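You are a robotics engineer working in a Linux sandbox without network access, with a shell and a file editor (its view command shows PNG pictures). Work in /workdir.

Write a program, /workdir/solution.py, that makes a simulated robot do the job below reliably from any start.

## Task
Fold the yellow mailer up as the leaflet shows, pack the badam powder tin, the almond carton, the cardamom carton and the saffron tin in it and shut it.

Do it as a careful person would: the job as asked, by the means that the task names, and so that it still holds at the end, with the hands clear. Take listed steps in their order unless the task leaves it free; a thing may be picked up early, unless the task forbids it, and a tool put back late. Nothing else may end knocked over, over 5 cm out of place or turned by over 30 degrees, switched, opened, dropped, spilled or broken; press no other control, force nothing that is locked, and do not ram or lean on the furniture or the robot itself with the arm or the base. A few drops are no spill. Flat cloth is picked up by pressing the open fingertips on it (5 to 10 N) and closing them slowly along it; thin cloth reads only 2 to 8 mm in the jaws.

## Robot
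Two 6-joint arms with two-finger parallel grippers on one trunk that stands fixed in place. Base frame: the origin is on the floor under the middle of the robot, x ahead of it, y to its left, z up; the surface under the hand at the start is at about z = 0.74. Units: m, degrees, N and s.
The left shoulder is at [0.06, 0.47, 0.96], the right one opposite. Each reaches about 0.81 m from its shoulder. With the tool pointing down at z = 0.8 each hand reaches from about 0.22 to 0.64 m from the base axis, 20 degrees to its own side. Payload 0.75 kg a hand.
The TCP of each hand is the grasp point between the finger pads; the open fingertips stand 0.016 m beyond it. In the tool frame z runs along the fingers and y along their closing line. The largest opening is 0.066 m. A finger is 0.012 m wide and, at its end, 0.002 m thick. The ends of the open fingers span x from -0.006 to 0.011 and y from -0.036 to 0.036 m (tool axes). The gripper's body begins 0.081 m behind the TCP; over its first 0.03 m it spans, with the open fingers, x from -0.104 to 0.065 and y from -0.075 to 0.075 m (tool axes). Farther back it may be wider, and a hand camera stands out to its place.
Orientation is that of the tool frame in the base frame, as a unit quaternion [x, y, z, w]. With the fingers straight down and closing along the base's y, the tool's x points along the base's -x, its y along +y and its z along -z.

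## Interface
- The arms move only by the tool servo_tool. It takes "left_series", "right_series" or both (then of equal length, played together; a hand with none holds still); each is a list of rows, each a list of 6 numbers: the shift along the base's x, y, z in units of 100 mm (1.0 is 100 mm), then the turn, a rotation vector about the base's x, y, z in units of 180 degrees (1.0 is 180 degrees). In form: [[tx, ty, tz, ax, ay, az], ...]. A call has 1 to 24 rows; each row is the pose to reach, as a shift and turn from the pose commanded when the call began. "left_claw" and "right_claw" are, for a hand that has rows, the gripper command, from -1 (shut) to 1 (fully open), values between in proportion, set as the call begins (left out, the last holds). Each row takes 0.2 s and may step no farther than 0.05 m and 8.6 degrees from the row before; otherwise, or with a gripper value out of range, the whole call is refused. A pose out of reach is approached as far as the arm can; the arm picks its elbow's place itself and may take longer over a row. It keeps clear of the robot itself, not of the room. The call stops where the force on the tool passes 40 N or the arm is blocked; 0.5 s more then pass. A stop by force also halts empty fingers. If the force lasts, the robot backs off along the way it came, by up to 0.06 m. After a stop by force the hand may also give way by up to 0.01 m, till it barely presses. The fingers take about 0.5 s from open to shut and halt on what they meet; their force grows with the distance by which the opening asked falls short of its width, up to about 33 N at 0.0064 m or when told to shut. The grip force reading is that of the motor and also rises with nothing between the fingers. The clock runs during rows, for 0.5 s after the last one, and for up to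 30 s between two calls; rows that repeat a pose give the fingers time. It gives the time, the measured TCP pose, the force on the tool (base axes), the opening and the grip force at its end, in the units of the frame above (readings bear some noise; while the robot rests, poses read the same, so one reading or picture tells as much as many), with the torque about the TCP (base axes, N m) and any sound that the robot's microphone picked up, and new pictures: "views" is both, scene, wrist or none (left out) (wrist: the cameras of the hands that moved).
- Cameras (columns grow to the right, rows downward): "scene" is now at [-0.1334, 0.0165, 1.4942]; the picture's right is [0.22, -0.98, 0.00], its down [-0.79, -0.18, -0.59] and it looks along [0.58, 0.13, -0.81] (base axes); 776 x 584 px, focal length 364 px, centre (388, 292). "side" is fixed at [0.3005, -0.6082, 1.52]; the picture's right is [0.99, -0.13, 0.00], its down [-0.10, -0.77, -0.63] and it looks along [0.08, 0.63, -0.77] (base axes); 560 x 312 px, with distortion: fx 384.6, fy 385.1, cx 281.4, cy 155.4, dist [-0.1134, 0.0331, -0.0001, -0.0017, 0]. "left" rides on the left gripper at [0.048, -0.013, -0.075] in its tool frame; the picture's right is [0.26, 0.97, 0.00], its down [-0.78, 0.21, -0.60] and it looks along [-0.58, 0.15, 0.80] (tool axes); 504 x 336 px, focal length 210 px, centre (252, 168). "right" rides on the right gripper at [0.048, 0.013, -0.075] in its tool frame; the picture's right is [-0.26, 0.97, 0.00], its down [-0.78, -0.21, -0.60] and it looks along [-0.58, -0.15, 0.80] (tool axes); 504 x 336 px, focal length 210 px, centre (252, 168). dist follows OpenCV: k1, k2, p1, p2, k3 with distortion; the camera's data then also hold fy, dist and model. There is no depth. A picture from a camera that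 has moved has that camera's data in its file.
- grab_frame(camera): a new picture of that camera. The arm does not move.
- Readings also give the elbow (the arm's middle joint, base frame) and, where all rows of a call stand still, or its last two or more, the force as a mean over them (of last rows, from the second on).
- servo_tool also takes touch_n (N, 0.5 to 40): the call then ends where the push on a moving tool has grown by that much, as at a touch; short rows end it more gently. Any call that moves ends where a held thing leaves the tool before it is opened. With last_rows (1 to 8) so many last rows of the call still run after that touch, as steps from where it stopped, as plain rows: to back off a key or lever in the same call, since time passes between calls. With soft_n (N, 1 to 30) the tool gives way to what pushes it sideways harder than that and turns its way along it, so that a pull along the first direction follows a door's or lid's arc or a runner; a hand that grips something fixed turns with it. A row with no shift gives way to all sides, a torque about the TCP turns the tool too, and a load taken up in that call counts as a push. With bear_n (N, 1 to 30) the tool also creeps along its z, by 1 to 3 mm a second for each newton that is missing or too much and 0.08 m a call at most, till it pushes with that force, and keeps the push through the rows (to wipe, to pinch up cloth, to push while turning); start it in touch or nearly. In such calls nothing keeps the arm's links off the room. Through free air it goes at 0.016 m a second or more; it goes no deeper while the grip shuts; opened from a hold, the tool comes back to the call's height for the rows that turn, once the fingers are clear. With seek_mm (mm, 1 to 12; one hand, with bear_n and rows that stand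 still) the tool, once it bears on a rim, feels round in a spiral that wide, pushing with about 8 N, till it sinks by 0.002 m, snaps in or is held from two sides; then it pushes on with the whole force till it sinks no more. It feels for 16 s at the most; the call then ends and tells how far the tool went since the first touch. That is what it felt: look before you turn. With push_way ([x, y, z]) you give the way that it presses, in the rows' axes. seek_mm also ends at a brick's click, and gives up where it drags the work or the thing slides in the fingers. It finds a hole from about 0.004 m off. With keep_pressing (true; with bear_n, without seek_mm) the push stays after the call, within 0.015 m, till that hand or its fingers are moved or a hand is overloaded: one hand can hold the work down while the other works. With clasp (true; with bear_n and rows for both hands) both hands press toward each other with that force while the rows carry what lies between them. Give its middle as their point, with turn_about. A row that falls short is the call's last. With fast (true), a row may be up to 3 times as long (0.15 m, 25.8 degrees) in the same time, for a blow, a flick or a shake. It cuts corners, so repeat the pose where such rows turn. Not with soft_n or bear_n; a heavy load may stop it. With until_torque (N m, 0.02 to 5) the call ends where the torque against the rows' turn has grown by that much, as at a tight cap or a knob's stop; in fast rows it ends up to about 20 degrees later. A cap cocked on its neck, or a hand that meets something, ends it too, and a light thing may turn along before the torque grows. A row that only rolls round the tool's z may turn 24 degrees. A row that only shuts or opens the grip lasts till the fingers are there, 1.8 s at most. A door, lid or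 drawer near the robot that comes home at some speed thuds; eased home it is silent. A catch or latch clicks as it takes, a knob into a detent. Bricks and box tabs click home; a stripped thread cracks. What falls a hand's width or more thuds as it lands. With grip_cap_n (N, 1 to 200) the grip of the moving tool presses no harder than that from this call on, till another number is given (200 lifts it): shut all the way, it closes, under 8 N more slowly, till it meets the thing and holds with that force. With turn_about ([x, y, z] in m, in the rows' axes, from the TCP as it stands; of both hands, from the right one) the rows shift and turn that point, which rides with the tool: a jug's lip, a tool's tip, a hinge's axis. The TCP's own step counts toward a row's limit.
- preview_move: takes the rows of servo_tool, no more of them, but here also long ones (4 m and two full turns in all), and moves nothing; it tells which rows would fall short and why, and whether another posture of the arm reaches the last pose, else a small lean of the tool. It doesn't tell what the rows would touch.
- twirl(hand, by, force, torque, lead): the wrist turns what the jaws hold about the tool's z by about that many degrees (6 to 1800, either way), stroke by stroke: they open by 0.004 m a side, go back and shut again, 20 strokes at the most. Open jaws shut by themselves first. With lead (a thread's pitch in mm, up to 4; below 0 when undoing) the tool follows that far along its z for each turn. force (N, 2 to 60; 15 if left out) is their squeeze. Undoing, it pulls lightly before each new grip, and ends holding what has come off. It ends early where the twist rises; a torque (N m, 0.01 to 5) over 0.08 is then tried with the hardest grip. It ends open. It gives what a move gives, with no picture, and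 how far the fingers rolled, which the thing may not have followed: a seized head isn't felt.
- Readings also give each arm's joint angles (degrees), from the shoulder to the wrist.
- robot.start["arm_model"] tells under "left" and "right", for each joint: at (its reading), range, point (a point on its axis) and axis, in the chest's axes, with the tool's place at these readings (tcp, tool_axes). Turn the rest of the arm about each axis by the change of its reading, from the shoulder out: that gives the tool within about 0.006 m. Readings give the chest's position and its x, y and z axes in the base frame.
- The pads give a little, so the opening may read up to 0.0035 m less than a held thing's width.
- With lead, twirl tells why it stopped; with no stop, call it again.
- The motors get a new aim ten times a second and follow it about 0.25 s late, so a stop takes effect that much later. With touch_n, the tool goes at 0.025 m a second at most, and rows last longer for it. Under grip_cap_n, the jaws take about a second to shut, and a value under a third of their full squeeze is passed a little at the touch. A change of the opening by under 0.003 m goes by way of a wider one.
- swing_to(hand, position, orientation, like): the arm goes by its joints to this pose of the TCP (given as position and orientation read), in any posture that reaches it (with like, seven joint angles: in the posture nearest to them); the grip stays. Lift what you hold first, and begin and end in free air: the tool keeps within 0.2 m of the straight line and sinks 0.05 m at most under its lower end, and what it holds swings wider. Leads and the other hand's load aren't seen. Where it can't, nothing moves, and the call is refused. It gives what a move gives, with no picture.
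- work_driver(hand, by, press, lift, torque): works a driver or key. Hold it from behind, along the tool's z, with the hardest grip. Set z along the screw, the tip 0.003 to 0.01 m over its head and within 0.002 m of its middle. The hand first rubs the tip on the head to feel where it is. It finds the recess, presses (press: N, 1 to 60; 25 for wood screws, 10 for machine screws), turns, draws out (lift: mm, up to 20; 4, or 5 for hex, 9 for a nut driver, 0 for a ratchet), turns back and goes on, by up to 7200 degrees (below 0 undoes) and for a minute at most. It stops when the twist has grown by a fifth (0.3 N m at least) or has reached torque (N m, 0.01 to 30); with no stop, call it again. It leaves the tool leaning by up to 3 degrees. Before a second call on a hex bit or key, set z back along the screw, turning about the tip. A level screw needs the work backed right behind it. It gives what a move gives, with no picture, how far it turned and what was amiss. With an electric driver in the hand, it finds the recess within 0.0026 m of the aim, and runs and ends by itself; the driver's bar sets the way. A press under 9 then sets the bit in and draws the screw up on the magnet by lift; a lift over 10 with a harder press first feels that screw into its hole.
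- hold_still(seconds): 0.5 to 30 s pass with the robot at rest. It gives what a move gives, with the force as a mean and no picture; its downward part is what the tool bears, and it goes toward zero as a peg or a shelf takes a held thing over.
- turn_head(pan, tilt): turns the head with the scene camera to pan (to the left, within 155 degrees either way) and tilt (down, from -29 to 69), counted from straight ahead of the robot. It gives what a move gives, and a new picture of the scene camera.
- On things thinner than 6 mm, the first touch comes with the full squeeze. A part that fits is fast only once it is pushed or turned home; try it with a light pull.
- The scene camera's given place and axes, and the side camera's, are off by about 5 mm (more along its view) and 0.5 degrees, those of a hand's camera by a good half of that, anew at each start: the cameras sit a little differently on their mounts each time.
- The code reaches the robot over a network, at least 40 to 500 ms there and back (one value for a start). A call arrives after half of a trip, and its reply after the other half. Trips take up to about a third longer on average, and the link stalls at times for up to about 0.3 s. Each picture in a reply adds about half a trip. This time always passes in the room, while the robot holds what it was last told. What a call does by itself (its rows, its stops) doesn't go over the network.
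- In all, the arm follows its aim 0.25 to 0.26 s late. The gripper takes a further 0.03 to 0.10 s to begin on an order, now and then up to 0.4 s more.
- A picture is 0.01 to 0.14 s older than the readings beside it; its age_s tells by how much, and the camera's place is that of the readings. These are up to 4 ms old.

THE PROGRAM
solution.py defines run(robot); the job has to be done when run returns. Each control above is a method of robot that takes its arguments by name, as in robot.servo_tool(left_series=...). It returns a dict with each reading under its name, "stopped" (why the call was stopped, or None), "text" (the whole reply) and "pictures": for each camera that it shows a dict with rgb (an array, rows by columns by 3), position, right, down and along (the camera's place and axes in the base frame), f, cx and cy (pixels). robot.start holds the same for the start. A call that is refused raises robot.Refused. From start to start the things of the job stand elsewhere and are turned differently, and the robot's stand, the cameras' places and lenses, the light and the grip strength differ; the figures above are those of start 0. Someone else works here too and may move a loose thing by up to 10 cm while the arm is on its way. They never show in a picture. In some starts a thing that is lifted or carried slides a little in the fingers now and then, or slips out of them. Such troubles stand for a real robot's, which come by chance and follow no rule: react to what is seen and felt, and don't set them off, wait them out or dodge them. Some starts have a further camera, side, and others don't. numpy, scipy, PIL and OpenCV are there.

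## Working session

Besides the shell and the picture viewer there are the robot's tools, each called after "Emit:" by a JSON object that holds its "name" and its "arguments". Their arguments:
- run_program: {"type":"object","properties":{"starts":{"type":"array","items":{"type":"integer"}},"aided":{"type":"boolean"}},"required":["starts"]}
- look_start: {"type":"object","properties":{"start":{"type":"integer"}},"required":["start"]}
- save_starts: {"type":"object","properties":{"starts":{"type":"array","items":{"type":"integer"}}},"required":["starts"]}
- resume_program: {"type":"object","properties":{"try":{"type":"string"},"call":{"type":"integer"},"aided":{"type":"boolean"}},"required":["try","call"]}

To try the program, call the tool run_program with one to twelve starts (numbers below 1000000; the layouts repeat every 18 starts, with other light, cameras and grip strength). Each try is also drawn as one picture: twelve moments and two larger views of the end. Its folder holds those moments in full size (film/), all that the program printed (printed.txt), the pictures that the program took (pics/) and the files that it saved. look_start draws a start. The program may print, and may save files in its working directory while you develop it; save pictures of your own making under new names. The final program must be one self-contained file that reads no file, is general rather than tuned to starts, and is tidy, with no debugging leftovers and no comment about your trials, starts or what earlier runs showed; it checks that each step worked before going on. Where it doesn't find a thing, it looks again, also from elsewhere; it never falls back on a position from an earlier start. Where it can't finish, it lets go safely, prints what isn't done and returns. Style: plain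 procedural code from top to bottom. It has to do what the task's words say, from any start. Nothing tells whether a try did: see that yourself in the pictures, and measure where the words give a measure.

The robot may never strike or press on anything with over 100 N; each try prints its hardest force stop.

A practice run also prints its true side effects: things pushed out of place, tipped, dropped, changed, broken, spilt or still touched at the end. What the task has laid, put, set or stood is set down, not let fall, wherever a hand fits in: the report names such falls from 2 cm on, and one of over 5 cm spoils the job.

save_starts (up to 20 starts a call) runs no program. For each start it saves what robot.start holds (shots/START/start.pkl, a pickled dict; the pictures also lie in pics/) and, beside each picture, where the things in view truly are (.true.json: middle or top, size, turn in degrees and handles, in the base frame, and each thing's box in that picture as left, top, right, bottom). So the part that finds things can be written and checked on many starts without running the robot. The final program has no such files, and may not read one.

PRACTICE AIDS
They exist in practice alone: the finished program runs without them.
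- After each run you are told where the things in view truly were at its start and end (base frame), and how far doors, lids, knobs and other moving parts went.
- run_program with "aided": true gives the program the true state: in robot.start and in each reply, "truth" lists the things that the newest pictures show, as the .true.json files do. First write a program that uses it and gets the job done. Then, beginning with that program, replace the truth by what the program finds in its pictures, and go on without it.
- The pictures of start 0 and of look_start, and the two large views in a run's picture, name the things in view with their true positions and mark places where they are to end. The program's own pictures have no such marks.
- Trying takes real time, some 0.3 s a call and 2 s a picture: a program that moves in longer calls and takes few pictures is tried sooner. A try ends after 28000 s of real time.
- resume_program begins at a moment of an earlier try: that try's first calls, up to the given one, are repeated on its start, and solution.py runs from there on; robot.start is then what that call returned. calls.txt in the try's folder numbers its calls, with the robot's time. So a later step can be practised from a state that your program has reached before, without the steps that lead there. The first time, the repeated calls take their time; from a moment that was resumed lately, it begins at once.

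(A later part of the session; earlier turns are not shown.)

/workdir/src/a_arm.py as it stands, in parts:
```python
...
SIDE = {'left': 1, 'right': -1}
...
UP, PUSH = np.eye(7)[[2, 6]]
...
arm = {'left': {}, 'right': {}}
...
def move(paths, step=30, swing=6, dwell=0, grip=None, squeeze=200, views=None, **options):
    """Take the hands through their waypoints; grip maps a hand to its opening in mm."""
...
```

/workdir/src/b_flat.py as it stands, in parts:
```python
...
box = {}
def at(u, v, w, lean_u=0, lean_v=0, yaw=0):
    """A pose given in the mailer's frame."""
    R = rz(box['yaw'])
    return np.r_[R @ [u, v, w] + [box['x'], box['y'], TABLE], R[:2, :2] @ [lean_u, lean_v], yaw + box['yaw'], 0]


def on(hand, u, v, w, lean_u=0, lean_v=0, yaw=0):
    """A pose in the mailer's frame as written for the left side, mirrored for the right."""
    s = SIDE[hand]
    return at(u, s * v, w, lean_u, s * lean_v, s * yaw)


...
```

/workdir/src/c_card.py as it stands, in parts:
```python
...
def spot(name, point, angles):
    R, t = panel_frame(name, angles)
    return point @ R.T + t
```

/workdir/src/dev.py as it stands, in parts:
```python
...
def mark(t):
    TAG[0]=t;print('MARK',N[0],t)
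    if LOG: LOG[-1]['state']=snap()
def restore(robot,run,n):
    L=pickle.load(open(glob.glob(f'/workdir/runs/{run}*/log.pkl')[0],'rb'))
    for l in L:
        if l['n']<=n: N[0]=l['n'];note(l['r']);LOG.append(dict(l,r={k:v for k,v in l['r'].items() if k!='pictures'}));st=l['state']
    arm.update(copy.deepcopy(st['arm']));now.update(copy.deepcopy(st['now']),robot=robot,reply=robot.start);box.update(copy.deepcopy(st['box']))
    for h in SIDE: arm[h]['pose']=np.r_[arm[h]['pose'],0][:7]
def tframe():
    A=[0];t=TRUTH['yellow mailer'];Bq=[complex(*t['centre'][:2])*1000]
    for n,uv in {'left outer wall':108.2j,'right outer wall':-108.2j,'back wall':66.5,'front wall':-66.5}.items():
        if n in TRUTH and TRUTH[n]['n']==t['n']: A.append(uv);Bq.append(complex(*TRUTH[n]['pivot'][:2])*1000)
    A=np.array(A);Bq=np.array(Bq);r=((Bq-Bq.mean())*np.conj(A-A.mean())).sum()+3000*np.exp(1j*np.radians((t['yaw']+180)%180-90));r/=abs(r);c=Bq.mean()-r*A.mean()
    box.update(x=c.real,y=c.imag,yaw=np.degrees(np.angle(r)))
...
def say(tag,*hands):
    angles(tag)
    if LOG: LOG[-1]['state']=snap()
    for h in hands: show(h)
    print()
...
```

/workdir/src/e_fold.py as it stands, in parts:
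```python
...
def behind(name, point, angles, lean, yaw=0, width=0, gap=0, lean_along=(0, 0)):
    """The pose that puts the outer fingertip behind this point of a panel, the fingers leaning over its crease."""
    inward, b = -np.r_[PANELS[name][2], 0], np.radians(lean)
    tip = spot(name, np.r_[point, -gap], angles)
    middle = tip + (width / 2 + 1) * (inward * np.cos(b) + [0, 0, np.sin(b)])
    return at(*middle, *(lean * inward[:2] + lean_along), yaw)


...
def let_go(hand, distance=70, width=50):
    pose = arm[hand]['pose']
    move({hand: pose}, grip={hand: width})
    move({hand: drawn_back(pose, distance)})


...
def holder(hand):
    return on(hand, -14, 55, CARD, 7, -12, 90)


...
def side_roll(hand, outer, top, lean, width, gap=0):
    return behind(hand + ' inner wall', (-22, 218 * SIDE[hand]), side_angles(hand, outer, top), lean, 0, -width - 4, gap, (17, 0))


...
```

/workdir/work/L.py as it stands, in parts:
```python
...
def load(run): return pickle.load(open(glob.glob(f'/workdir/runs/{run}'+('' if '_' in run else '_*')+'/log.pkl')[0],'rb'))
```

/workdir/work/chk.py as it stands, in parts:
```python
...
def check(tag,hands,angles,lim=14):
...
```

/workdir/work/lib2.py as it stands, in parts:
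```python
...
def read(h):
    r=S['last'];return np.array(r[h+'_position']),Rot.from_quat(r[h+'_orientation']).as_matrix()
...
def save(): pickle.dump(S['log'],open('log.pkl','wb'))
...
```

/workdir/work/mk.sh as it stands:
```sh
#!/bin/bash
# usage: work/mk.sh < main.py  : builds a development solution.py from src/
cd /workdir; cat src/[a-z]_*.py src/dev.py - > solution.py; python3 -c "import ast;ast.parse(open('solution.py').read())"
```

```bash
cd /workdir && cat runs/048_start1/printed.txt | tail -40; ls runs/048_start1 runs/048_start1/pics runs/048_start1/film; cat work/film.py work/chk.py work/L.py work/lg.py work/mont.py; tail -30 solution.py
```

```text
169 curled bw:78 fw:79 lbe:80 lfe:82 liw:16 lwt:16 rbe:79 rfe:81 x:434 y:4 | l off 4 8 -2 F9 w49.3 
170 rest liw:1 lwt:1 
172 under liw:7 low:11 lwt:8 | l off 4 0 0 F11 w48.8 
174 lifted lbe:105 lfe:107 liw:14 low:93 lwt:39 | l off 5 3 3 F15 w48.4 
175 rest lfe:82 liw:3 lwt:16 
177 level lfe:107 liw:22 lwt:58 | l off 5 -1 5 F16 w54.0 
178 58 lbe:100 lfe:102 liw:59 lwt:45 | l off 5 -4 9 F15 w47.5 
179 68 lbe:94 lfe:95 liw:87 low:91 lwt:37 | l off 6 -4 10 F18 w38.0 
180 pinched lbe:89 lfe:89 liw:105 low:89 lwt:33 | l off 6 -8 13 F13 w26.3 
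182 side lfe:82 liw:54 low:51 lwt:28 
MARK 182 left side
runs/048_start1:
calls.txt
film
film.png
log.pkl
pics
printed.txt
solution.py

runs/048_start1/film:
00_339s.png
01_366s.png
02_394s.png
03_394s.png
04_416s.png
05_441s.png
06_463s.png
07_467s.png
08_493s.png
09_493s.png
10_518s.png
11_518s.png

runs/048_start1/pics:
209_scene.json
209_scene.png
210_left.json
210_left.png
210_right.json
210_right.png
210_scene.json
210_scene.png
232_left.json
232_left.png
232_right.json
232_right.png
232_scene.json
232_scene.png
import sys,glob
from PIL import Image
f=sorted(glob.glob(f'/workdir/runs/{sys.argv[1]}*/film/*.png'));idx=[int(a) for a in sys.argv[2:]]
ims=[Image.open(f[i]) for i in idx];W,H=ims[0].size
ims=[i.crop((int(W*.33),int(H*.38),int(W*.75),int(H*.72))).resize((520,316),Image.LANCZOS).point(lambda v:min(255,int(255*(v/255)**.7))) for i in ims]
c=min(2,len(ims));o=Image.new('RGB',(520*c,316*((len(ims)+c-1)//c)))
for k,i in enumerate(ims): o.paste(i,(520*(k%c),316*(k//c)))
o.save('/workdir/work/a.png');print([f[i].split('/')[-1] for i in idx])
# offline clearance checker; exec after L.py
def _boxpts(x,y,d,s=4):
    g=[np.linspace(a,b,max(int(abs(b-a)/s),1)+1) for a,b in (x,y,d)]
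    P=np.stack(np.meshgrid(*g,indexing='ij'),-1);m=np.ones(P.shape[:3],bool);m[1:-1,1:-1,1:-1]=False
    return P[m]*[1,1,-1]+[0,0,16]
def grip_parts(hand,pose,w):
    s=SIDE[hand];F=[]
    for d in np.r_[0:20:1.5,20:92:4]:
        e=min(d,68)
        for y in (w/2+e*.07,w/2+2+e*.424):
            F+=[(2.5+x,k*y,16-d) for x in np.linspace(-1,1,5+int(e/6))*(5+e*.384) for k in(1,-1)]
    P=dict(finger=np.array(F),rail=_boxpts((-25,25),(-78,78),(91,124)),cam=_boxpts((40,67),(-13*s-22,-13*s+22),(81,112)),brk=_boxpts((-107,-25),(-21,21),(104,149)),wrist=_boxpts((-30,30),(-35,35),(124,240),8))
    R=axes_of(pose);p=pose[:3]-R@TIP
    P={k:v@R.T+p for k,v in P.items()}
    q=joints_for(hand,pose)
    if q is not None:
        pts=forward(hand,q)[2];L=np.linspace(pts[2],pts[3],30)
        P['fore']=np.vstack([L+22*np.array(o) for o in np.r_[np.eye(3),-np.eye(3)]])
    return P,q
def panel_dist(name,pts,angles):
    R,t=panel_frame(name,angles);L=(in_box(pts)-t)@R;poly=np.array(PANELS[name][3],float)
    a=poly;b=np.roll(poly,-1,0);e=b-a;d=L[:,None,:2]-a
    k=np.clip((d*e).sum(2)/(e*e).sum(1),0,1);dist=np.linalg.norm(d-k[...,None]*e,axis=2).min(1)
    y=L[:,1:2];cross=((a[:,1]>y)!=(b[:,1]>y))&(L[:,:1]<a[:,0]+(y-a[:,1])*e[:,0]/(e[:,1]+1e-12))
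    dist[cross.sum(1)%2==1]=0
    return (np.hypot(dist,L[:,2]-1.4)-1.4).min()
def check(tag,hands,angles,lim=14):
    out=[];G={}
    for h,(pose,w) in hands.items():
        G[h],q=grip_parts(h,pose,w)
        if q is None: out.append(h[0]+':UNREACH')
        else:
            r=np.linalg.norm(forward(h,q)[2][3]-[60,470*SIDE[h],960])
            if r>575 or max(abs(q[3]),abs(q[5]))>160 or not 18<q[4]<115: out.append('%s:r%.0f q%s'%(h[0],r,q[3:].round()))
        for k,P in G[h].items():
            D={''.join(x[0] for x in n.split()) if ' ' in n else n:panel_dist(n,P,angles) for n in PANELS if k=='finger' or abs(spot(n,np.r_[np.mean(PANELS[n][3],0),0],angles)[2])>2}
            D['table']=P[:,2].min()-740;D['plate']=np.hypot(np.maximum(P[:,0]-170,0),np.maximum(P[:,2]-833,0)).min()-10
            out+=['%s.%s-%s:%.0f'%(h[0],k[:4],n,d) for n,d in D.items() if d<(lim if k!='finger' else -2 if n in('base','table') else 3)]
    if len(G)==2:
        from scipy.spatial import cKDTree
        d=min((cKDTree(A).query(B)[0].min(),a,b) for a,A in G['left'].items() for b,B in G['right'].items())
        if d[0]<35: out.append('HANDS %.0f %s %s'%d)
    print(tag,' '.join(out))
for h in SIDE: arm[h].update(errors=np.zeros(15))
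box.update(x=385,y=0,yaw=0)
from scipy.spatial import cKDTree
def clear(h,pose,w,angles,skip=(),other=None):
    G,q=grip_parts(h,pose,w)
    if q is None: return -50,'unreach'
    r=np.linalg.norm(forward(h,q)[2][3]-[60,470*SIDE[h],960])
    out=[(595-r,'reach'),(175-max(abs(q[3]),abs(q[5])),'q35'),((q[4]-8)*2,'q4')]
    F=G.pop('finger');Bd=np.vstack(list(G.values()))[::3]
    for n in PANELS:
        up=abs(spot(n,np.r_[np.mean(PANELS[n][3],0),0],angles)[2])>2
        if up and n not in skip: out.append((2*panel_dist(n,F,angles),'f-'+n))
        if up: out.append((panel_dist(n,Bd,angles),n))
    out+=[(Bd[:,2].min()-743,'table'),(np.hypot(np.maximum(Bd[:,0]-170,0),np.maximum(Bd[:,2]-833,0)).min(),'plate')]
    if other is not None: out.append((other.query(np.vstack([F,Bd]))[0].min()-10,'other'))
    return min(out)
def tree(h,pose,w): return cKDTree(np.vstack(list(grip_parts(h,pose,w)[0].values())))
def search(f,lo,hi,n=150,seed=0):
    rng=np.random.default_rng(seed);lo,hi=np.array(lo,float),np.array(hi,float)
    R=[(f(*x),tuple(x)) for x in np.round(rng.uniform(lo,hi,(n,len(lo))))]
    for s in (.12,.06,.03):
        b=max(R)[1];R+=[(f(*x),tuple(x)) for x in np.round(np.clip(b+rng.normal(size=(n//3,len(lo)))*(hi-lo)*s,lo,hi))]
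    (d,why),x=max(R);return round(d),why,[int(v) for v in x]
import glob,pickle,sys
for _f in sorted(glob.glob('/workdir/src/[a-z]_*.py')): exec(compile(open(_f).read(),_f,'exec'))
np.set_printoptions(precision=2,suppress=True,linewidth=200)
def load(run): return pickle.load(open(glob.glob(f'/workdir/runs/{run}'+('' if '_' in run else '_*')+'/log.pkl')[0],'rb'))
exec(open('/workdir/work/L.py').read())
run,lo,hi=sys.argv[1],int(sys.argv[2]),int(sys.argv[3]);hands=[h for h in SIDE if len(sys.argv)<5 or h[0] in sys.argv[4]]
np.set_printoptions(precision=1)
for l in load(run):
    if not lo<=l['n']<=hi or 'clock' not in l['r']: continue
    arm.update(l['state']['arm']);box.update(l['state']['box']);now['reply']=r=l['r']
    s='%d t%.0f'%(l['n'],r['clock'])
    for h in hands: s+=' |%s %s off%s F%s w%.0f'%(h[0],in_box(arm[h]['pose']).round().astype(int),in_box(read_pose(h))-in_box(arm[h]['pose']),np.round(r[h+'_wrist_force']).astype(int),opening(h))
    s+=' | '+' '.join(''.join(w[0] for w in t['name'].split()[2:])+':%.0f'%t['now'] for t in sorted(r.get('truth') or [],key=lambda t:t['name']) if abs(t.get('now',0))>1.9)
    print(' '.join(s.replace('[ ','[').split()))
import sys
from PIL import Image
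# usage: mont.py out cols scale rot files...
out,cols,sc,rot=sys.argv[1],int(sys.argv[2]),float(sys.argv[3]),int(sys.argv[4])
ims=[Image.open(f).convert('RGB').rotate(rot,expand=True) for f in sys.argv[5:]]
ims=[i.resize((int(i.width*sc),int(i.height*sc)),Image.LANCZOS) for i in ims]
w=max(i.width for i in ims);h=max(i.height for i in ims)
W=Image.new('RGB',(w*cols,h*((len(ims)+cols-1)//cols)))
for k,i in enumerate(ims):W.paste(i,(k%cols*w,k//cols*h))
W.save(out)
def ang(n): return TRUTH[n]['now']
LAST={}
def angles(tag=''):
    t=TRUTH['yellow mailer'];cur={''.join(w[0] for w in n.split()):t['now'] for n,t in sorted(TRUTH.items()) if 'now' in t}
    cur.update(x=t['centre'][0]*1000,y=t['centre'][1]*1000,z=t['centre'][2]*1000-741,yaw=t['yaw']+90,tilt=t['tilt'])
    ch={k:v for k,v in cur.items() if abs(v-LAST.get(k,0))>1.5};LAST.update(ch)
    print(N[0],tag,' '.join('%s:%.0f'%kv for kv in ch.items()),end=' ')
def angles_old(tag=''):
    t=TRUTH['yellow mailer']
    print(' ',N[0],tag,'box',*[round(v*1000) for v in t['centre']],round(t['yaw']+90),t['tilt'],' '.join(''.join(w[0] for w in n.split())+':%.0f'%t['now']+('?' if t['n']!=N[0] else '') for n,t in sorted(TRUTH.items()) if abs(t.get('now',0))>1.9))
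def show(h,tag=''):
    r=now['reply'];print('|',h[0],'off',*(in_box(read_pose(h))-in_box(arm[h]['pose'])).round().astype(int),'F%.0f'%np.linalg.norm(r[h+'_wrist_force']),'w%.1f'%opening(h),end=' ')
def run(robot):
    try: main(robot)
    except Failed as e: print('ERR',e)
    except Exception: print(traceback.format_exc()[-600:])
    finally: pickle.dump(LOG,open('log.pkl','wb'))
def locate(): tframe()
def say(tag,*hands):
    angles(tag)
    if LOG: LOG[-1]['state']=snap()
    for h in hands: show(h)
    print()
def peek(): ask('grab_frame',camera='scene')
def main(robot):
    restore(robot,'047',161);tframe()
    move({h:on(h,-80,150,190,25,-15,0) for h in SIDE},views='both')
    move({'right':on('right',-20,150,150,5,-10,90)})
    fold_side('left');mark('left side')
    rise(SIDE,130,views='both')
```

View /workdir/start0/pics/000_scene.png

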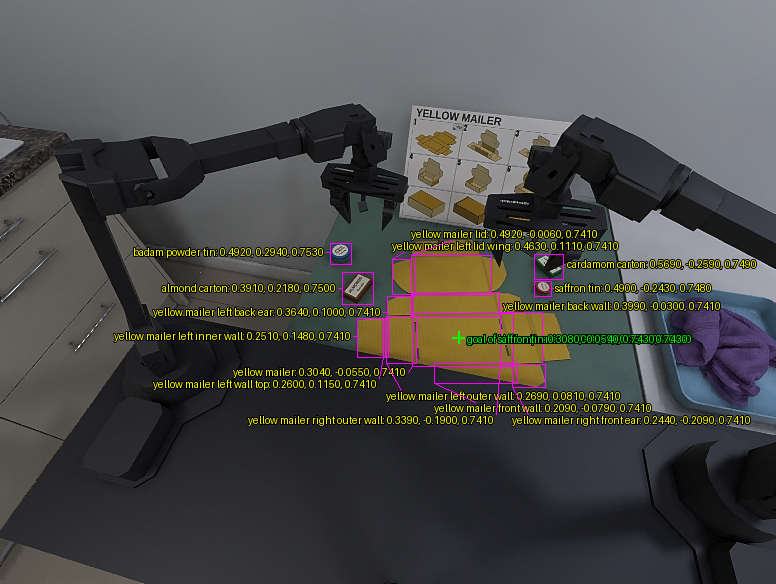

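```bash
cd /workdir && python3 -c "
from PIL import Image
a=Image.open('runs/048_start1/pics/232_scene.png').crop((280,130,600,370)).resize((960,720),Image.LANCZOS)
b=Image.open('runs/048_start1/pics/232_left.png');c=Image.open('runs/048_start1/pics/210_left.png')
o=Image.new('RGB',(960+504,720));o.paste(a,(0,0));o.paste(b,(960,0));o.paste(c,(960,350));o.save('work/a.png')"; cat shots/0/pics/000_scene.true.json | python3 -c "
import json,sys
d=json.load(sys.stdin)
for t in (d if isinstance(d,list) else d['things']): print(t)" | cut -c1-420
```

```text
{'name': 'yellow mailer', 'centre': [0.304, -0.055, 0.741], 'size': [0.216, 0.133, 0.003], 'yaw': -75.0, 'tilt': 0, 'foot_top_z': [0.74, 0.743], 'box': [412, 313, 513, 366]}
{'name': 'badam powder tin', 'centre': [0.492, 0.294, 0.753], 'size': [0.056, 0.056, 0.026], 'yaw': -32.0, 'tilt': 0, 'foot_top_z': [0.74, 0.766], 'box': [330, 243, 351, 264]}
{'name': 'yellow mailer inside', 'top': [0.308, -0.054, 0.743], 'size': [0.172, 0.106], 'yaw': -75.0}
{'name': 'almond carton', 'centre': [0.391, 0.218, 0.75], 'size': [0.075, 0.046, 0.02], 'yaw': -17.0, 'tilt': 0, 'foot_top_z': [0.74, 0.76], 'box': [342, 272, 373, 304]}
{'name': 'cardamom carton', 'centre': [0.569, -0.259, 0.749], 'size': [0.062, 0.04, 0.018], 'yaw': -138.0, 'tilt': 0, 'foot_top_z': [0.74, 0.758], 'box': [534, 254, 563, 279]}
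{'name': 'saffron tin', 'centre': [0.49, -0.243, 0.748], 'size': [0.038, 0.038, 0.017], 'yaw': 14.0, 'tilt': 0, 'foot_top_z': [0.74, 0.757], 'box': [534, 281, 551, 296]}
{'name': 'yellow mailer left back ear', 'centre': [0.364, 0.1, 0.741], 'handles': [[0.354, 0.123, 0.741]], 'moves': 'turns', 'axis': [0.97, 0.25, 0.0], 'pivot': [0.373, 0.072, 0.741], 'now': 0.0, 'shut_open': [90.0, 0.0], 'box': [387, 296, 413, 316]}
{'name': 'yellow mailer left lid wing', 'centre': [0.463, 0.111, 0.741], 'handles': [[0.472, 0.137, 0.741]], 'moves': 'turns', 'axis': [0.97, 0.25, 0.0], 'pivot': [0.466, 0.088, 0.741], 'now': 0.0, 'shut_open': [90.0, 0.0], 'box': [392, 259, 415, 294]}
{'name': 'yellow mailer left inner wall', 'centre': [0.251, 0.148, 0.741], 'handles': [[0.246, 0.17, 0.741]], 'moves': 'turns', 'axis': [0.97, 0.25, 0.0], 'pivot': [0.259, 0.118, 0.741], 'now': 0.0, 'shut_open': [90.0, 0.0], 'box': [357, 318, 385, 357]}
{'name': 'yellow mailer left wall top', 'centre': [0.26, 0.115, 0.741], 'moves': 'turns', 'axis': [0.97, 0.25, 0.0], 'pivot': [0.261, 0.111, 0.741], 'now': 0.0, 'shut_open': [90.0, 0.0], 'box': [383, 318, 388, 357]}
{'name': 'yellow mailer left outer wall', 'centre': [0.269, 0.081, 0.741], 'moves': 'turns', 'axis': [0.97, 0.25, 0.0], 'pivot': [0.277, 0.05, 0.741], 'now': 0.0, 'shut_open': [90.0, 0.0], 'box': [386, 316, 416, 363]}
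{'name': 'yellow mailer back wall', 'centre': [0.399, -0.03, 0.741], 'moves': 'turns', 'axis': [0.25, -0.97, 0.0], 'pivot': [0.368, -0.038, 0.741], 'now': -0.0, 'shut_open': [90.0, 0.0], 'box': [411, 292, 499, 316]}
{'name': 'yellow mailer front wall', 'centre': [0.209, -0.079, 0.741], 'moves': 'turns', 'axis': [-0.25, 0.97, 0.0], 'pivot': [0.24, -0.071, 0.741], 'now': 0.0, 'shut_open': [90.0, 0.0], 'box': [434, 363, 517, 383]}
{'name': 'yellow mailer lid', 'centre': [0.492, -0.006, 0.741], 'moves': 'turns', 'axis': [0.25, -0.97, 0.0], 'pivot': [0.429, -0.022, 0.741], 'now': -0.0, 'shut_open': [90.0, 0.0], 'box': [411, 255, 491, 295]}
{'name': 'yellow mailer right front ear', 'centre': [0.244, -0.209, 0.741], 'handles': [[0.254, -0.232, 0.741]], 'moves': 'turns', 'axis': [-0.97, -0.25, 0.0], 'pivot': [0.235, -0.181, 0.741], 'now': -0.0, 'shut_open': [90.0, 0.0], 'box': [512, 364, 545, 387]}
{'name': 'yellow mailer right outer wall', 'centre': [0.339, -0.19, 0.741], 'moves': 'turns', 'axis': [-0.97, -0.25, 0.0], 'pivot': [0.331, -0.159, 0.741], 'now': 0.0, 'shut_open': [90.0, 0.0], 'box': [500, 312, 542, 364]}
```

View /workdir/work/a.png

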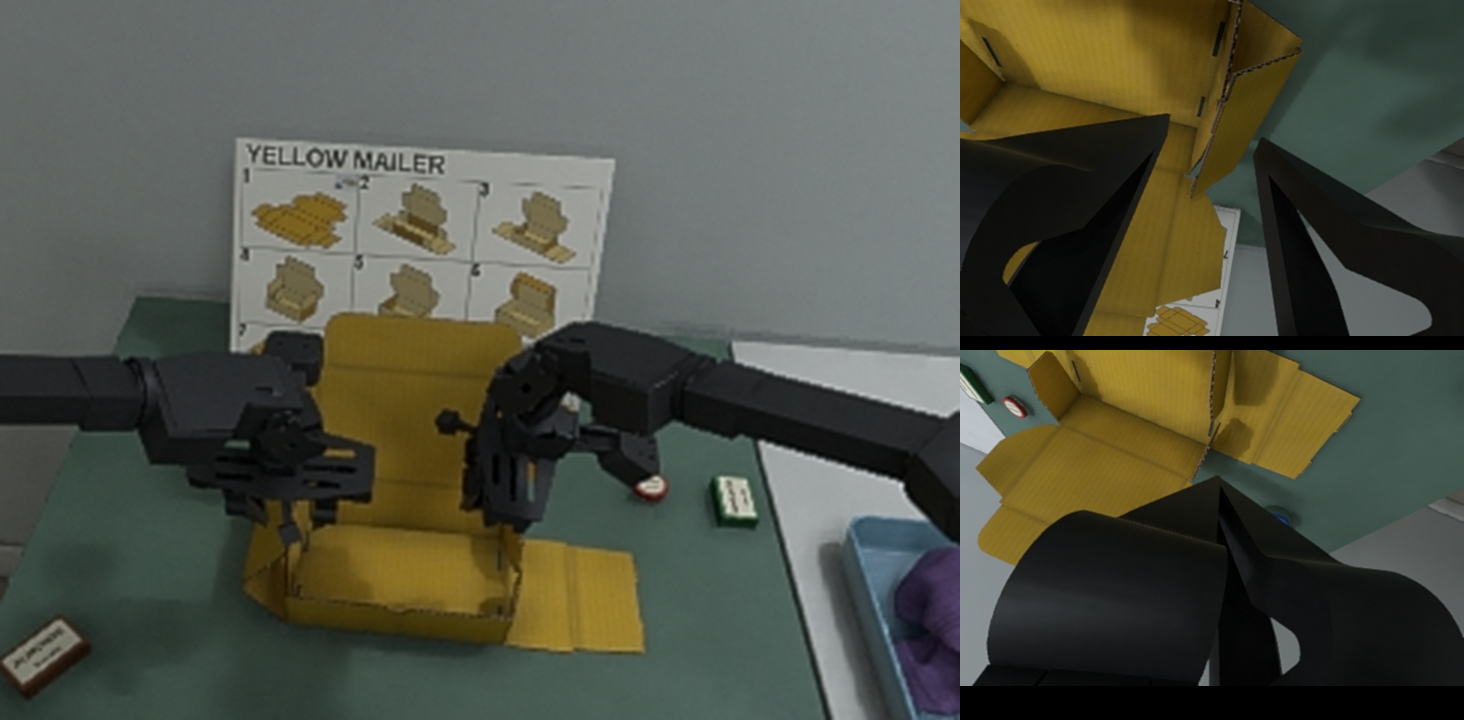

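```bash
cd /workdir && python3 - <<'E'
exec(open('work/L.py').read())
L=load('048')
last=None
for l in L:
    if 'clock' not in l['r'] or l['n']<84: continue
    T={''.join(w[0] for w in t['name'].split()[2:]):t['now'] for t in l['r'].get('truth') or [] if 'now' in t}
    s=' '.join('%s:%.1f'%(k,T[k]) for k in ('fw','bw','l','rfe','rbe','lfe','lbe') if k in T)
    if s!=last: print(l['n'],'t%.0f'%l['r']['clock'],s)
    last=s
E
```

```text
84 t207 fw:16.5 bw:39.9 rfe:0.0 rbe:3.8 lfe:22.2
85 t209 fw:16.5 bw:39.9 rfe:0.0 rbe:3.8 lfe:22.2 lbe:0.3
86 t211 fw:16.5 bw:39.9 l:-0.7 rbe:3.8 lfe:22.2
87 t213 fw:16.4 bw:39.9 l:-0.7 rbe:3.8 lfe:22.2
88 t218 fw:16.4 bw:39.9 l:-0.7 rfe:0.0 rbe:3.8 lfe:22.2 lbe:0.3
90 t225 fw:78.9 bw:39.9 l:-0.7 rfe:0.0 rbe:3.8 lfe:22.2 lbe:0.3
91 t229 fw:140.3 bw:39.6 l:-0.7 rfe:-8.9 rbe:3.8 lfe:-8.8
92 t239 fw:145.4 bw:39.6 l:-0.7 rfe:-24.8 rbe:3.8 lfe:-25.3
93 t242 fw:86.2 bw:39.6 l:-0.7 rfe:-10.7 rbe:3.8 lfe:-3.6 lbe:0.2
94 t244 fw:86.1 bw:39.6 l:-0.7 rfe:-10.7 rbe:3.8 lfe:-3.6
95 t246 fw:86.1 rfe:-10.7 rbe:3.8 lfe:-3.6 lbe:0.2
96 t248 rfe:-10.7 rbe:3.8 lfe:-3.6 lbe:0.2
97 t251 fw:85.7 rfe:-10.7 rbe:3.8 lfe:-3.5 lbe:0.2
98 t254 fw:85.4 rfe:-10.7 rbe:3.8 lfe:-3.5 lbe:0.2
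102 t264 rbe:3.8 lfe:-3.5 lbe:0.2
103 t268 fw:85.4 l:-0.7 rbe:3.8 lfe:-3.5 lbe:0.2
104 t270 bw:39.7 l:-0.7 rbe:3.8 lfe:-3.5 lbe:0.2
105 t271 bw:40.2 l:-0.7 rbe:3.8 lfe:-3.5 lbe:0.2
106 t276 l:4.7 rbe:3.8 lfe:-3.5 lbe:0.2
107 t278 rfe:-10.7 rbe:3.3 lfe:-3.5 lbe:0.2
108 t281 rfe:-10.7 lfe:-3.5 lbe:-4.8
109 t302 rfe:-10.6 lfe:-3.5 lbe:-20.1
110 t305 l:-0.4 rbe:-2.3 lfe:-3.5 lbe:-8.4
112 t308 rbe:-2.3 lfe:-3.5 lbe:-8.4
114 t315 rfe:-10.6 lfe:-3.5 lbe:-8.4
115 t319 fw:85.4 rfe:-10.6 rbe:-2.3 lfe:-3.5 lbe:-8.4
121 t333 rfe:-10.6 lfe:-3.5
123 t339 fw:85.4 bw:81.0 rfe:-10.6 lfe:-3.5 lbe:-8.4
125 t343 fw:85.4 bw:81.0 l:-0.2 rfe:-10.6 lfe:-3.5 lbe:-8.4
126 t344 fw:85.4 bw:81.0 rfe:-10.6 lfe:-3.5 lbe:-8.4
127 t347 fw:81.8 bw:81.0 rfe:-10.6 lfe:-3.5 lbe:-8.4
129 t352 fw:81.8 bw:81.0 rfe:48.0 rbe:-2.3 lfe:-3.5
130 t355 fw:81.2 bw:81.0 rfe:136.7 rbe:-2.3 lfe:-3.5
131 t366 fw:80.8 bw:81.0 rfe:136.7 rbe:-2.3 lfe:-3.5
132 t370 fw:78.4 bw:81.0 rbe:-2.3 lfe:-3.5 lbe:-8.4
133 t371 fw:78.4 bw:80.9 rbe:-2.3 lfe:-3.5 lbe:-8.4
134 t373 fw:78.4 bw:80.9 l:-0.2 lfe:-3.5 lbe:-8.4
135 t375 fw:78.4 bw:80.7 l:-0.2 lfe:-3.5 lbe:-8.4
136 t377 fw:78.4 bw:80.7 rbe:-2.3 lfe:-3.4 lbe:-8.4
137 t380 fw:78.4 bw:80.7 rfe:81.0 rbe:37.4 lbe:-8.4
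138 t384 fw:78.4 bw:79.6 rfe:81.0 rbe:132.5 lfe:-3.4 lbe:-8.4
139 t394 fw:78.4 bw:78.1 rfe:81.0 rbe:134.1 lfe:-3.4 lbe:-8.4
140 t398 fw:78.4 bw:76.4 lfe:-3.4 lbe:-8.4
141 t399 fw:78.4 bw:76.4 l:-0.2 lfe:-3.4 lbe:-8.4
143 t402 rfe:81.0 rbe:79.4 lfe:-3.4
144 t405 fw:78.4 bw:76.4 rfe:81.0 rbe:79.4 lfe:-3.4
147 t412 fw:83.2 rfe:81.0 rbe:79.4 lfe:47.3 lbe:-8.3
148 t416 fw:82.1 bw:76.4 rfe:81.0 rbe:79.3 lfe:138.1 lbe:-8.3
149 t426 fw:81.8 bw:76.4 rfe:81.0 rbe:79.3 lfe:139.1 lbe:-8.3
150 t430 fw:79.1 bw:76.4 rfe:81.0 rbe:79.3
153 t435 fw:79.1 bw:76.4 rfe:80.9 rbe:79.3
154 t438 fw:79.1 bw:76.4 rfe:80.9 rbe:79.3 lbe:-8.3
155 t441 fw:79.1 bw:81.1 rfe:80.9 rbe:79.3 lbe:40.9
156 t444 fw:79.1 bw:79.1 rfe:80.9 rbe:79.3 lfe:82.4 lbe:133.2
157 t455 fw:79.1 bw:79.1 rfe:80.9 rbe:79.3 lfe:82.4 lbe:135.4
158 t458 fw:79.1 bw:77.5 rfe:80.9 rbe:79.3
159 t460 fw:79.1 bw:77.5 l:-0.3 rfe:80.9 rbe:79.3
161 t463 rfe:80.9 lfe:82.4 lbe:80.1
162 t467 rfe:80.9 rbe:79.3 lfe:82.4 lbe:80.1
163 t471 fw:79.1 l:-0.3 rfe:80.9 rbe:79.3 lfe:82.4
164 t473 fw:79.1 bw:77.5 l:-0.3 rfe:80.9 rbe:79.3 lfe:82.4
166 t477 fw:79.1 bw:77.5 rfe:80.9 rbe:79.3 lbe:80.1
169 t487 fw:79.1 bw:77.5 rfe:80.9 rbe:79.3 lfe:82.4 lbe:80.1
170 t488 fw:79.1 bw:77.5 rfe:80.9 rbe:79.3 lbe:80.1
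171 t489 fw:79.1 bw:77.4 rfe:80.9 rbe:79.3 lbe:80.1
172 t493 fw:79.1 bw:77.4 rfe:80.9 rbe:79.3 lfe:82.4 lbe:80.1
173 t497 fw:79.1 bw:77.4 rfe:80.9 rbe:79.3 lfe:82.4
174 t500 fw:79.1 bw:77.3 rfe:80.9 rbe:79.3 lfe:107.3 lbe:104.9
175 t503 fw:79.0 bw:77.2 rfe:80.9 rbe:79.3 lfe:82.5
177 t509 fw:79.0 bw:77.3 rfe:80.9 rbe:79.2 lfe:106.8 lbe:104.0
178 t511 fw:78.9 bw:77.2 rfe:80.9 rbe:79.2 lfe:102.0 lbe:100.1
179 t512 fw:78.9 bw:77.3 rfe:80.9 rbe:79.2 lfe:95.1 lbe:94.4
180 t514 fw:78.9 bw:78.2 rfe:80.9 rbe:79.2 lfe:89.4 lbe:89.3
181 t515 fw:79.0 bw:78.5 rfe:80.9 rbe:79.2 lfe:89.2 lbe:89.2
182 t516 fw:79.0 bw:78.5 rfe:80.9 rbe:79.2 lfe:82.5
183 t518 l:-0.3 rfe:80.9 rbe:79.2 lfe:82.5 lbe:80.1
```

```bash
cd /workdir
cat > work/m.py <<'E'
def nudge_front(angle,gap=0): return behind('front wall',(-117,45),{'front wall':angle},12,90,0,gap,(0,-20))
def nudge_back(angle,gap=0):
    u,v,w=spot('left lid wing',np.array([205,125,-1-gap]),{'back wall':angle})
    return at(u,v,w,-8,-40,90)
E
python3 - <<'E'
exec(open('work/L.py').read());exec(open('work/chk.py').read());exec(open('work/m.py').read())
box.update(x=434)
A={'front wall':79,'back wall':77};A.update({f'{h} {e} ear':80 for h in SIDE for e in('front','back')})
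for a in (65,80,93):
    check(a,{'left':(nudge_front(a),0),'right':(holder('right'),0)},dict(A,**{'front wall':max(a,79)}))
    check(a,{'left':(nudge_back(a),0),'right':(holder('right'),0)},dict(A,**{'back wall':max(a,77)}))
E
```

```text
65 l.fing-fw:2
65 
80 l.fing-fw:-1
80 l.fing-llw:-1
93 l.fing-fw:-1
93 l.fing-llw:-1 r.rail-lid:7 r.rail-rlw:7
```

```bash
cd /workdir && (cat work/m.py; cat <<'E'
def main(robot):
    restore(robot,'048',175);tframe();h='left'
    move({h:[arm[h]['pose']+60*UP,on(h,-20,200,160,5,-10,90)]},grip={h:0})
    move({h:[nudge_front(79,15)+60*UP,nudge_front(79,15)]})
    move({h:[nudge_front(79),nudge_front(95)]},step=5);say('front',h)
    move({h:[nudge_front(79,15),nudge_front(79,15)+60*UP]});say('rest')
    move({h:[on(h,0,200,150,0,-20,90),nudge_back(77,20)+[0,60,0,0,0,0,0],nudge_back(77,20)]})
    move({h:[nudge_back(77),nudge_back(91)]},step=6,views='both');say('back',h)
    move({h:[nudge_back(77,20),nudge_back(77,20)+[0,60,0,0,0,0,0],on(h,-20,230,160,5,-10,45)]});say('rest')
    hand=h
    move({hand: [side_roll(hand, 42, 20, 24, 54, 20) + 40 * UP, side_roll(hand, 42, 20, 24, 54, 20)]}, grip={hand: 54})
    mark('before roll')
    move({hand: [side_roll(hand, *step, 54) for step in ((45, 20, 24), (58, 26, 24), (70, 32, 22), (82, 39, 18), (90, 46, 12))]}, step=8)
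    say('level', hand)
    for top, lean, width in ((58, 5, 48), (68, 0, 38)):
        move({hand: side_roll(hand, 90, top, lean, width)}, step=5, grip={hand: width})
        say(top, hand)
    move({hand: on(hand, -22, 104.8, 36, 17)}, step=3, dwell=5, grip={hand: 0}, squeeze=15)
    say('pinched', hand)
    let_go(hand, 80, 40)
    say('side')
E
) | work/mk.sh
```

```text
(no output)
```

Emit:
{"name": "resume_program", "arguments": {"try": "048_start1", "call": 175, "aided": true}}

```text
start 1: the program ran to its end; ended at 538 s after 14 calls; force stops 0; side effects: gift box is still touched; gift box left inner is still touched; picture: runs/049_start1/film.png
truly, at the start (base frame, m): yellow mailer middle [0.33, -0.029, 0.741], turned -90.0 degrees; badam powder tin middle [0.447, 0.238, 0.753], turned -17.0 degrees; yellow mailer inside top [0.334, -0.029, 0.743], turned -90.0 degrees; almond carton middle [0.295, 0.334, 0.75], turned -36.0 degrees; cardamom carton middle [0.445, -0.321, 0.749], turned 63.0 degrees; saffron tin middle [0.508, -0.227, 0.748], turned -90.0 degrees; yellow mailer left inner wall middle [0.331, 0.18, 0.741], turned to 0.0 degrees (shut 90.0, open 0.0); yellow mailer left wall top middle [0.331, 0.146, 0.741], turned to 0.0 degrees (shut 90.0, open 0.0); yellow mailer left outer wall middle [0.331, 0.111, 0.741], turned to 0.0 degrees (shut 90.0, open 0.0); yellow mailer left back ear middle [0.428, 0.105, 0.741], turned to 0.0 degrees (shut 90.0, open 0.0); yellow mailer right outer wall middle [0.33, -0.169, 0.741], turned to 0.0 degrees (shut 90.0, open 0.0); yellow mailer right wall top middle [0.33, -0.204, 0.741], turned to 0.0 degrees (shut 90.0, open 0.0); yellow mailer left front ear middle [0.234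, 0.106, 0.741], turned to -0.0 degrees (shut 90.0, open 0.0); yellow mailer right front ear middle [0.233, -0.164, 0.741], turned to -0.0 degrees (shut 90.0, open 0.0); yellow mailer left lid wing middle [0.527, 0.091, 0.741], turned to 0.0 degrees (shut 90.0, open 0.0); yellow mailer right inner wall middle [0.33, -0.238, 0.741], turned to 0.0 degrees (shut 90.0, open 0.0)
truly, at the end (base frame, m): yellow mailer middle [0.436, 0.003, 0.741], turned -90.0 degrees; badam powder tin middle [0.59, 0.261, 0.753], turned -13.0 degrees; yellow mailer inside top [0.44, 0.003, 0.743], turned -90.0 degrees; almond carton middle [0.295, 0.334, 0.75], turned -36.0 degrees; cardamom carton middle [0.579, -0.352, 0.749], turned 0.0 degrees; saffron tin middle [0.588, -0.262, 0.748], turned -89.0 degrees; yellow mailer right front ear middle [0.394, -0.106, 0.775], turned to 80.8 degrees (shut 90.0, open 0.0); yellow mailer left inner wall middle [0.437, 0.13, 0.839], turned to 2.7 degrees (shut 90.0, open 0.0); yellow mailer right back ear middle [0.477, -0.108, 0.776], turned to 79.2 degrees (shut 90.0, open 0.0); yellow mailer front wall middle [0.366, 0.004, 0.773], turned to 83.6 degrees (shut 90.0, open 0.0); yellow mailer right outer wall middle [0.435, -0.137, 0.742], turned to 0.1 degrees (shut 90.0, open 0.0); yellow mailer left front ear middle [0.396, 0.11, 0.775], turned to 86.6 degrees (shut 90.0, open 0.0); yellow mailer back wall middle [0.507, 0.003, 0.773], turned to 80.4 degrees (shut 90.0, open 0.0); yellow mailer left outer wall middle [0.437, 0.121, 0.772], turned to 72.5 degrees (shut 90.0, open 0.0); yellow mailer right wall top middle [0.434, -0.172, 0.742], turned to 0.7 degrees (shut 90.0, open 0.0); yellow mailer left back ear middle [0.479, 0.11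, 0.776], turned to 85.6 degrees (shut 90.0, open 0.0)
truly, parts that move: yellow mailer left inner wall turns from 90 (shut) to 0 (open) degrees: 0 at the start, -2.7 to 16 on the way, 2.7 at the end; yellow mailer left wall top turns from 90 (shut) to 0 (open) degrees: 0 at the start, -0.3 to 38.8 on the way, 16.6 at the end; yellow mailer left outer wall turns from 90 (shut) to 0 (open) degrees: 0 at the start, 0 to 93.3 on the way, 72.5 at the end; yellow mailer left back ear turns from 90 (shut) to 0 (open) degrees: 0 at the start, 0 to 104.9 on the way, 85.6 at the end; yellow mailer right outer wall turns from 90 (shut) to 0 (open) degrees: 0 at the start, 0 to 0.1 on the way, 0.1 at the end; yellow mailer right wall top turns from 90 (shut) to 0 (open) degrees: 0 at the start, 0 to 0.7 on the way, 0.7 at the end; yellow mailer left front ear turns from 90 (shut) to 0 (open) degrees: -0 at the start, -0 to 107.3 on the way, 86.6 at the end; yellow mailer right front ear turns from 90 (shut) to 0 (open) degrees: -0 at the start, -0 to 80.9 on the way, 80.8 at the end
178 front bw:77 fw:92 lbe:80 lfe:88 liw:3 low:44 lwt:16 rbe:79 rfe:81 x:435 y:4 | l off -6 -3 0 F24 w0.0 
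179 rest fw:87 lfe:83 
181 back bw:92 lbe:88 llw:2 | l off 3 1 0 F20 w0.0 
182 rest bw:86 
MARK 183 before roll
184 level bw:81 fw:84 lfe:88 low:83 | l off 2 -1 3 F13 w54.1 
185 58  | l off 3 -1 2 F15 w48.2 
186 68 low:88 | l off 4 -2 8 F15 w38.9 
187 pinched lbe:90 liw:-3 low:90 lwt:6 | l off 6 0 14 F9 w5.0 
189 side lbe:87 lfe:87 liw:3 low:73 lwt:17
```

```bash
cd /workdir
(cat work/m.py; cat <<'E'
def main(robot):
    restore(robot,'049',182);tframe();hand='left'
    move({hand: [side_roll(hand, 30, 10, 24, 54, 10) + 60 * UP, side_roll(hand, 30, 10, 24, 54, 10)]}, grip={hand: 54})
    mark('before roll')
    move({hand: [side_roll(hand, *step, 54) for step in ((45, 15, 24), (58, 26, 24), (70, 32, 22), (82, 39, 18), (88, 46, 12))]}, step=8)
    say('level', hand)
    for top, lean, width in ((52,8,52),(58, 5, 48), (68, 0, 38)):
        move({hand: side_roll(hand, 88, top, lean, width)}, step=5, grip={hand: width},views='both' if top==58 else None)
        say(top, hand)
    move({hand: on(hand, -22, 104.8, 36, 17)}, step=3, dwell=5, grip={hand: 0}, squeeze=15,views='both')
    say('pinched', hand)
    let_go(hand, 80, 40)
    say('side')
E
) | work/mk.sh
```

```text
(no output)
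```

Emit:
{"name": "resume_program", "arguments": {"try": "049_start1", "call": 182, "aided": true}}

```text
start 1: the program ran to its end; ended at 539 s after 8 calls; force stops 0; side effects: gift box is still touched; picture: runs/050_start1/film.png
truly, at the start (base frame, m): yellow mailer middle [0.33, -0.029, 0.741], turned -90.0 degrees; badam powder tin middle [0.447, 0.238, 0.753], turned -17.0 degrees; yellow mailer inside top [0.334, -0.029, 0.743], turned -90.0 degrees; almond carton middle [0.295, 0.334, 0.75], turned -36.0 degrees; cardamom carton middle [0.445, -0.321, 0.749], turned 63.0 degrees; saffron tin middle [0.508, -0.227, 0.748], turned -90.0 degrees; yellow mailer left inner wall middle [0.331, 0.18, 0.741], turned to 0.0 degrees (shut 90.0, open 0.0); yellow mailer left wall top middle [0.331, 0.146, 0.741], turned to 0.0 degrees (shut 90.0, open 0.0); yellow mailer left outer wall middle [0.331, 0.111, 0.741], turned to 0.0 degrees (shut 90.0, open 0.0); yellow mailer left back ear middle [0.428, 0.105, 0.741], turned to 0.0 degrees (shut 90.0, open 0.0); yellow mailer right outer wall middle [0.33, -0.169, 0.741], turned to 0.0 degrees (shut 90.0, open 0.0); yellow mailer right wall top middle [0.33, -0.204, 0.741], turned to 0.0 degrees (shut 90.0, open 0.0); yellow mailer left front ear middle [0.234, 0.106, 0.741], turned to -0.0 degrees (shut 90.0, open 0.0); yellow mailer right front ear middle [0.233, -0.164, 0.741], turned to -0.0 degrees (shut 90.0, open 0.0); yellow mailer left lid wing middle [0.527, 0.091, 0.741], turned to 0.0 degrees (shut 90.0, open 0.0); yellow mailer right inner wall middle [0.33, -0.238, 0.741], turned to 0.0 degrees (shut 90.0, open 0.0)
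truly, at the end (base frame, m): yellow mailer middle [0.435, 0.004, 0.741], turned -90.0 degrees; badam powder tin middle [0.59, 0.261, 0.753], turned -13.0 degrees; yellow mailer inside top [0.439, 0.004, 0.743], turned -90.0 degrees; almond carton middle [0.295, 0.334, 0.75], turned -36.0 degrees; cardamom carton middle [0.579, -0.352, 0.749], turned 0.0 degrees; saffron tin middle [0.588, -0.262, 0.748], turned -89.0 degrees; yellow mailer right front ear middle [0.396, -0.106, 0.774], turned to 80.8 degrees (shut 90.0, open 0.0); yellow mailer left inner wall middle [0.435, 0.13, 0.819], turned to 30.1 degrees (shut 90.0, open 0.0); yellow mailer right back ear middle [0.474, -0.107, 0.774], turned to 79.2 degrees (shut 90.0, open 0.0); yellow mailer front wall middle [0.366, 0.004, 0.773], turned to 86.1 degrees (shut 90.0, open 0.0); yellow mailer right outer wall middle [0.435, -0.136, 0.742], turned to 0.1 degrees (shut 90.0, open 0.0); yellow mailer left front ear middle [0.396, 0.112, 0.774], turned to 83.8 degrees (shut 90.0, open 0.0); yellow mailer left wall top middle [0.435, 0.152, 0.793], turned to 52.9 degrees (shut 90.0, open 0.0); yellow mailer back wall middle [0.504, 0.003, 0.773], turned to 85.6 degrees (shut 90.0, open 0.0); yellow mailer left outer wall middle [0.435, 0.133, 0.766], turned to 49.5 degrees (shut 90.0, open 0.0); yellow mailer right wall top middle [0.435, -0.171, 0.742], turned to 0.7 degrees (shut 90.0, open 0.0)
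truly, parts that move: yellow mailer left inner wall turns from 90 (shut) to 0 (open) degrees: 0 at the start, 0 to 61.9 on the way, 30.1 at the end; yellow mailer left wall top turns from 90 (shut) to 0 (open) degrees: 0 at the start, 0 to 98.1 on the way, 52.9 at the end; yellow mailer left outer wall turns from 90 (shut) to 0 (open) degrees: 0 at the start, 0 to 90.6 on the way, 49.5 at the end; yellow mailer left back ear turns from 90 (shut) to 0 (open) degrees: 0 at the start, 0 to 92.3 on the way, 89.4 at the end; yellow mailer right outer wall turns from 90 (shut) to 0 (open) degrees: 0 at the start, 0 to 0.1 on the way, 0.1 at the end; yellow mailer right wall top turns from 90 (shut) to 0 (open) degrees: 0 at the start, 0 to 0.7 on the way, 0.7 at the end; yellow mailer left front ear turns from 90 (shut) to 0 (open) degrees: -0 at the start, -0 to 92.6 on the way, 83.8 at the end; yellow mailer right front ear turns from 90 (shut) to 0 (open) degrees: -0 at the start, -0 to 80.9 on the way, 80.8 at the end
MARK 183 before roll
184 level bw:83 fw:84 lbe:92 lfe:92 liw:13 llw:2 low:91 lwt:69 rbe:79 rfe:81 x:435 y:4 | l off 3 0 4 F14 w53.9 
185 52 lfe:90 lwt:79 | l off 3 -2 5 F13 w51.6 
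186 58 lbe:90 liw:18 low:88 lwt:86 | l off 3 -2 6 F14 w47.6 
187 68 bw:85 lbe:91 lfe:93 liw:28 low:90 lwt:94 | l off 4 -4 8 F13 w37.7 
188 pinched fw:86 lbe:90 lfe:90 liw:62 lwt:98 | l off 4 -4 8 F10 w16.4 
190 side lfe:84 liw:30 low:50 lwt:53
```

```bash
cd /workdir && ls runs/050_start1/pics | grep png; cat > work/v.py <<'E'
import sys,glob
from PIL import Image
# v.py RUN name... : montage of program pictures; scene pictures are cropped
d=glob.glob(f'/workdir/runs/{sys.argv[1]}*')[0];ims=[]
for n in sys.argv[2:]:
    f=sorted(glob.glob(f'{d}/pics/*_{dict(s="scene",l="left",r="right",d="side")[n[0]]}.png'))[int(n[1:])];i=Image.open(f).convert('RGB');print(f.split('/')[-1],end=' ')
    if n[0]=='s': i=i.crop((280,150,595,360)).resize((504,336),Image.LANCZOS)
    ims.append(i.point(lambda v:min(255,int(255*(v/255)**.75))))
c=min(2,len(ims));o=Image.new('RGB',(504*c,336*((len(ims)+c-1)//c)))
for k,i in enumerate(ims): o.paste(i,(504*(k%c),336*(k//c)))
o.save('/workdir/work/a.png')
E
python3 work/v.py 050 l0 r0 l1 r1
```

```text
240_left.png
240_scene.png
242_left.png
242_scene.png
240_left.png Traceback (most recent call last):
  File "/workdir/work/v.py", line 6, in <module>
    f=sorted(glob.glob(f'{d}/pics/*_{dict(s="scene",l="left",r="right",d="side")[n[0]]}.png'))[int(n[1:])];i=Image.open(f).convert('RGB');print(f.split('/')[-1],end=' ')
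      ~~~~~~~~~~~~~~~~~~~~~~~~~~~~~~~~~~~~~~~~~~~~~~~~~~~~~~~~~~~~~~~~~~~~~~~~~~~~~~~~~~~~~~~~^^^^^^^^^^^^
IndexError: list index out of range
```

View /workdir/work/a.png

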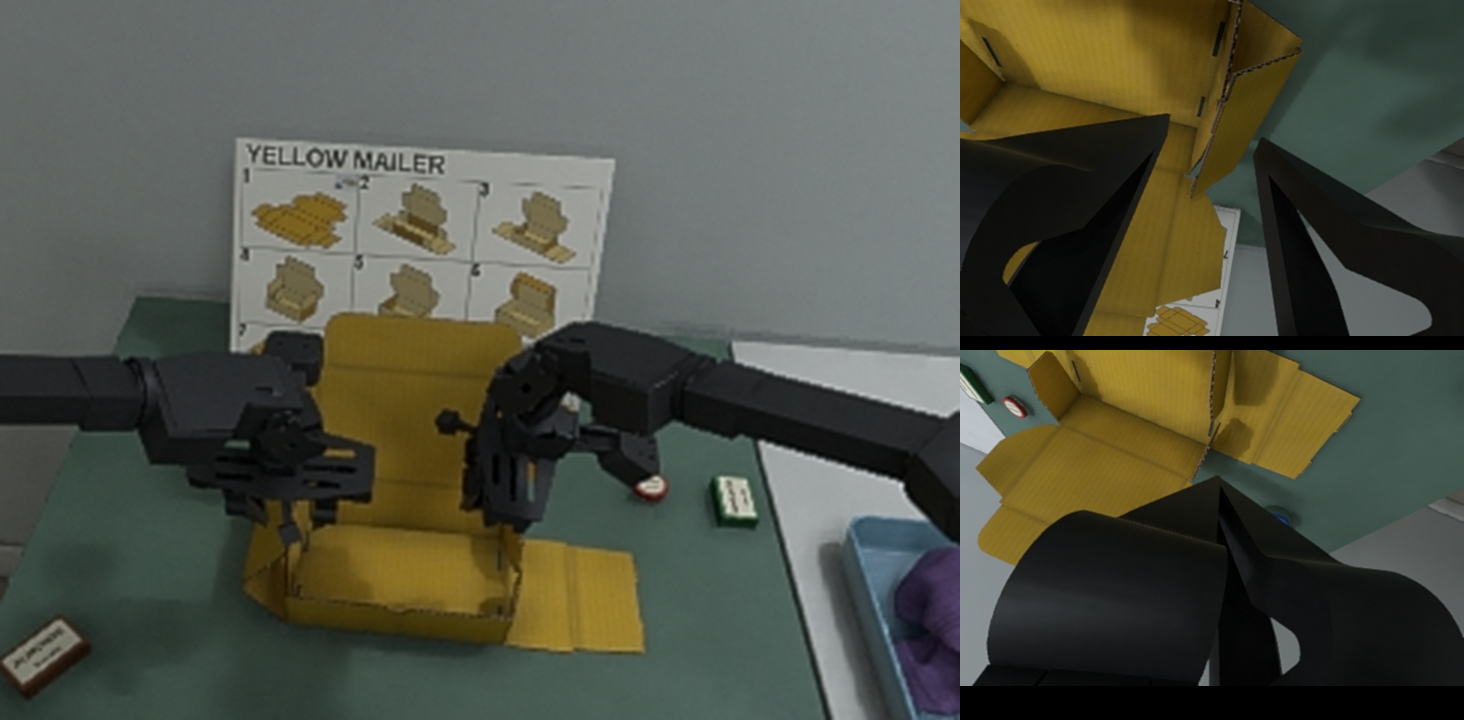

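```bash
cd /workdir && python3 work/v.py 050 l0 l1
```

```text
240_left.png 242_left.png 
```

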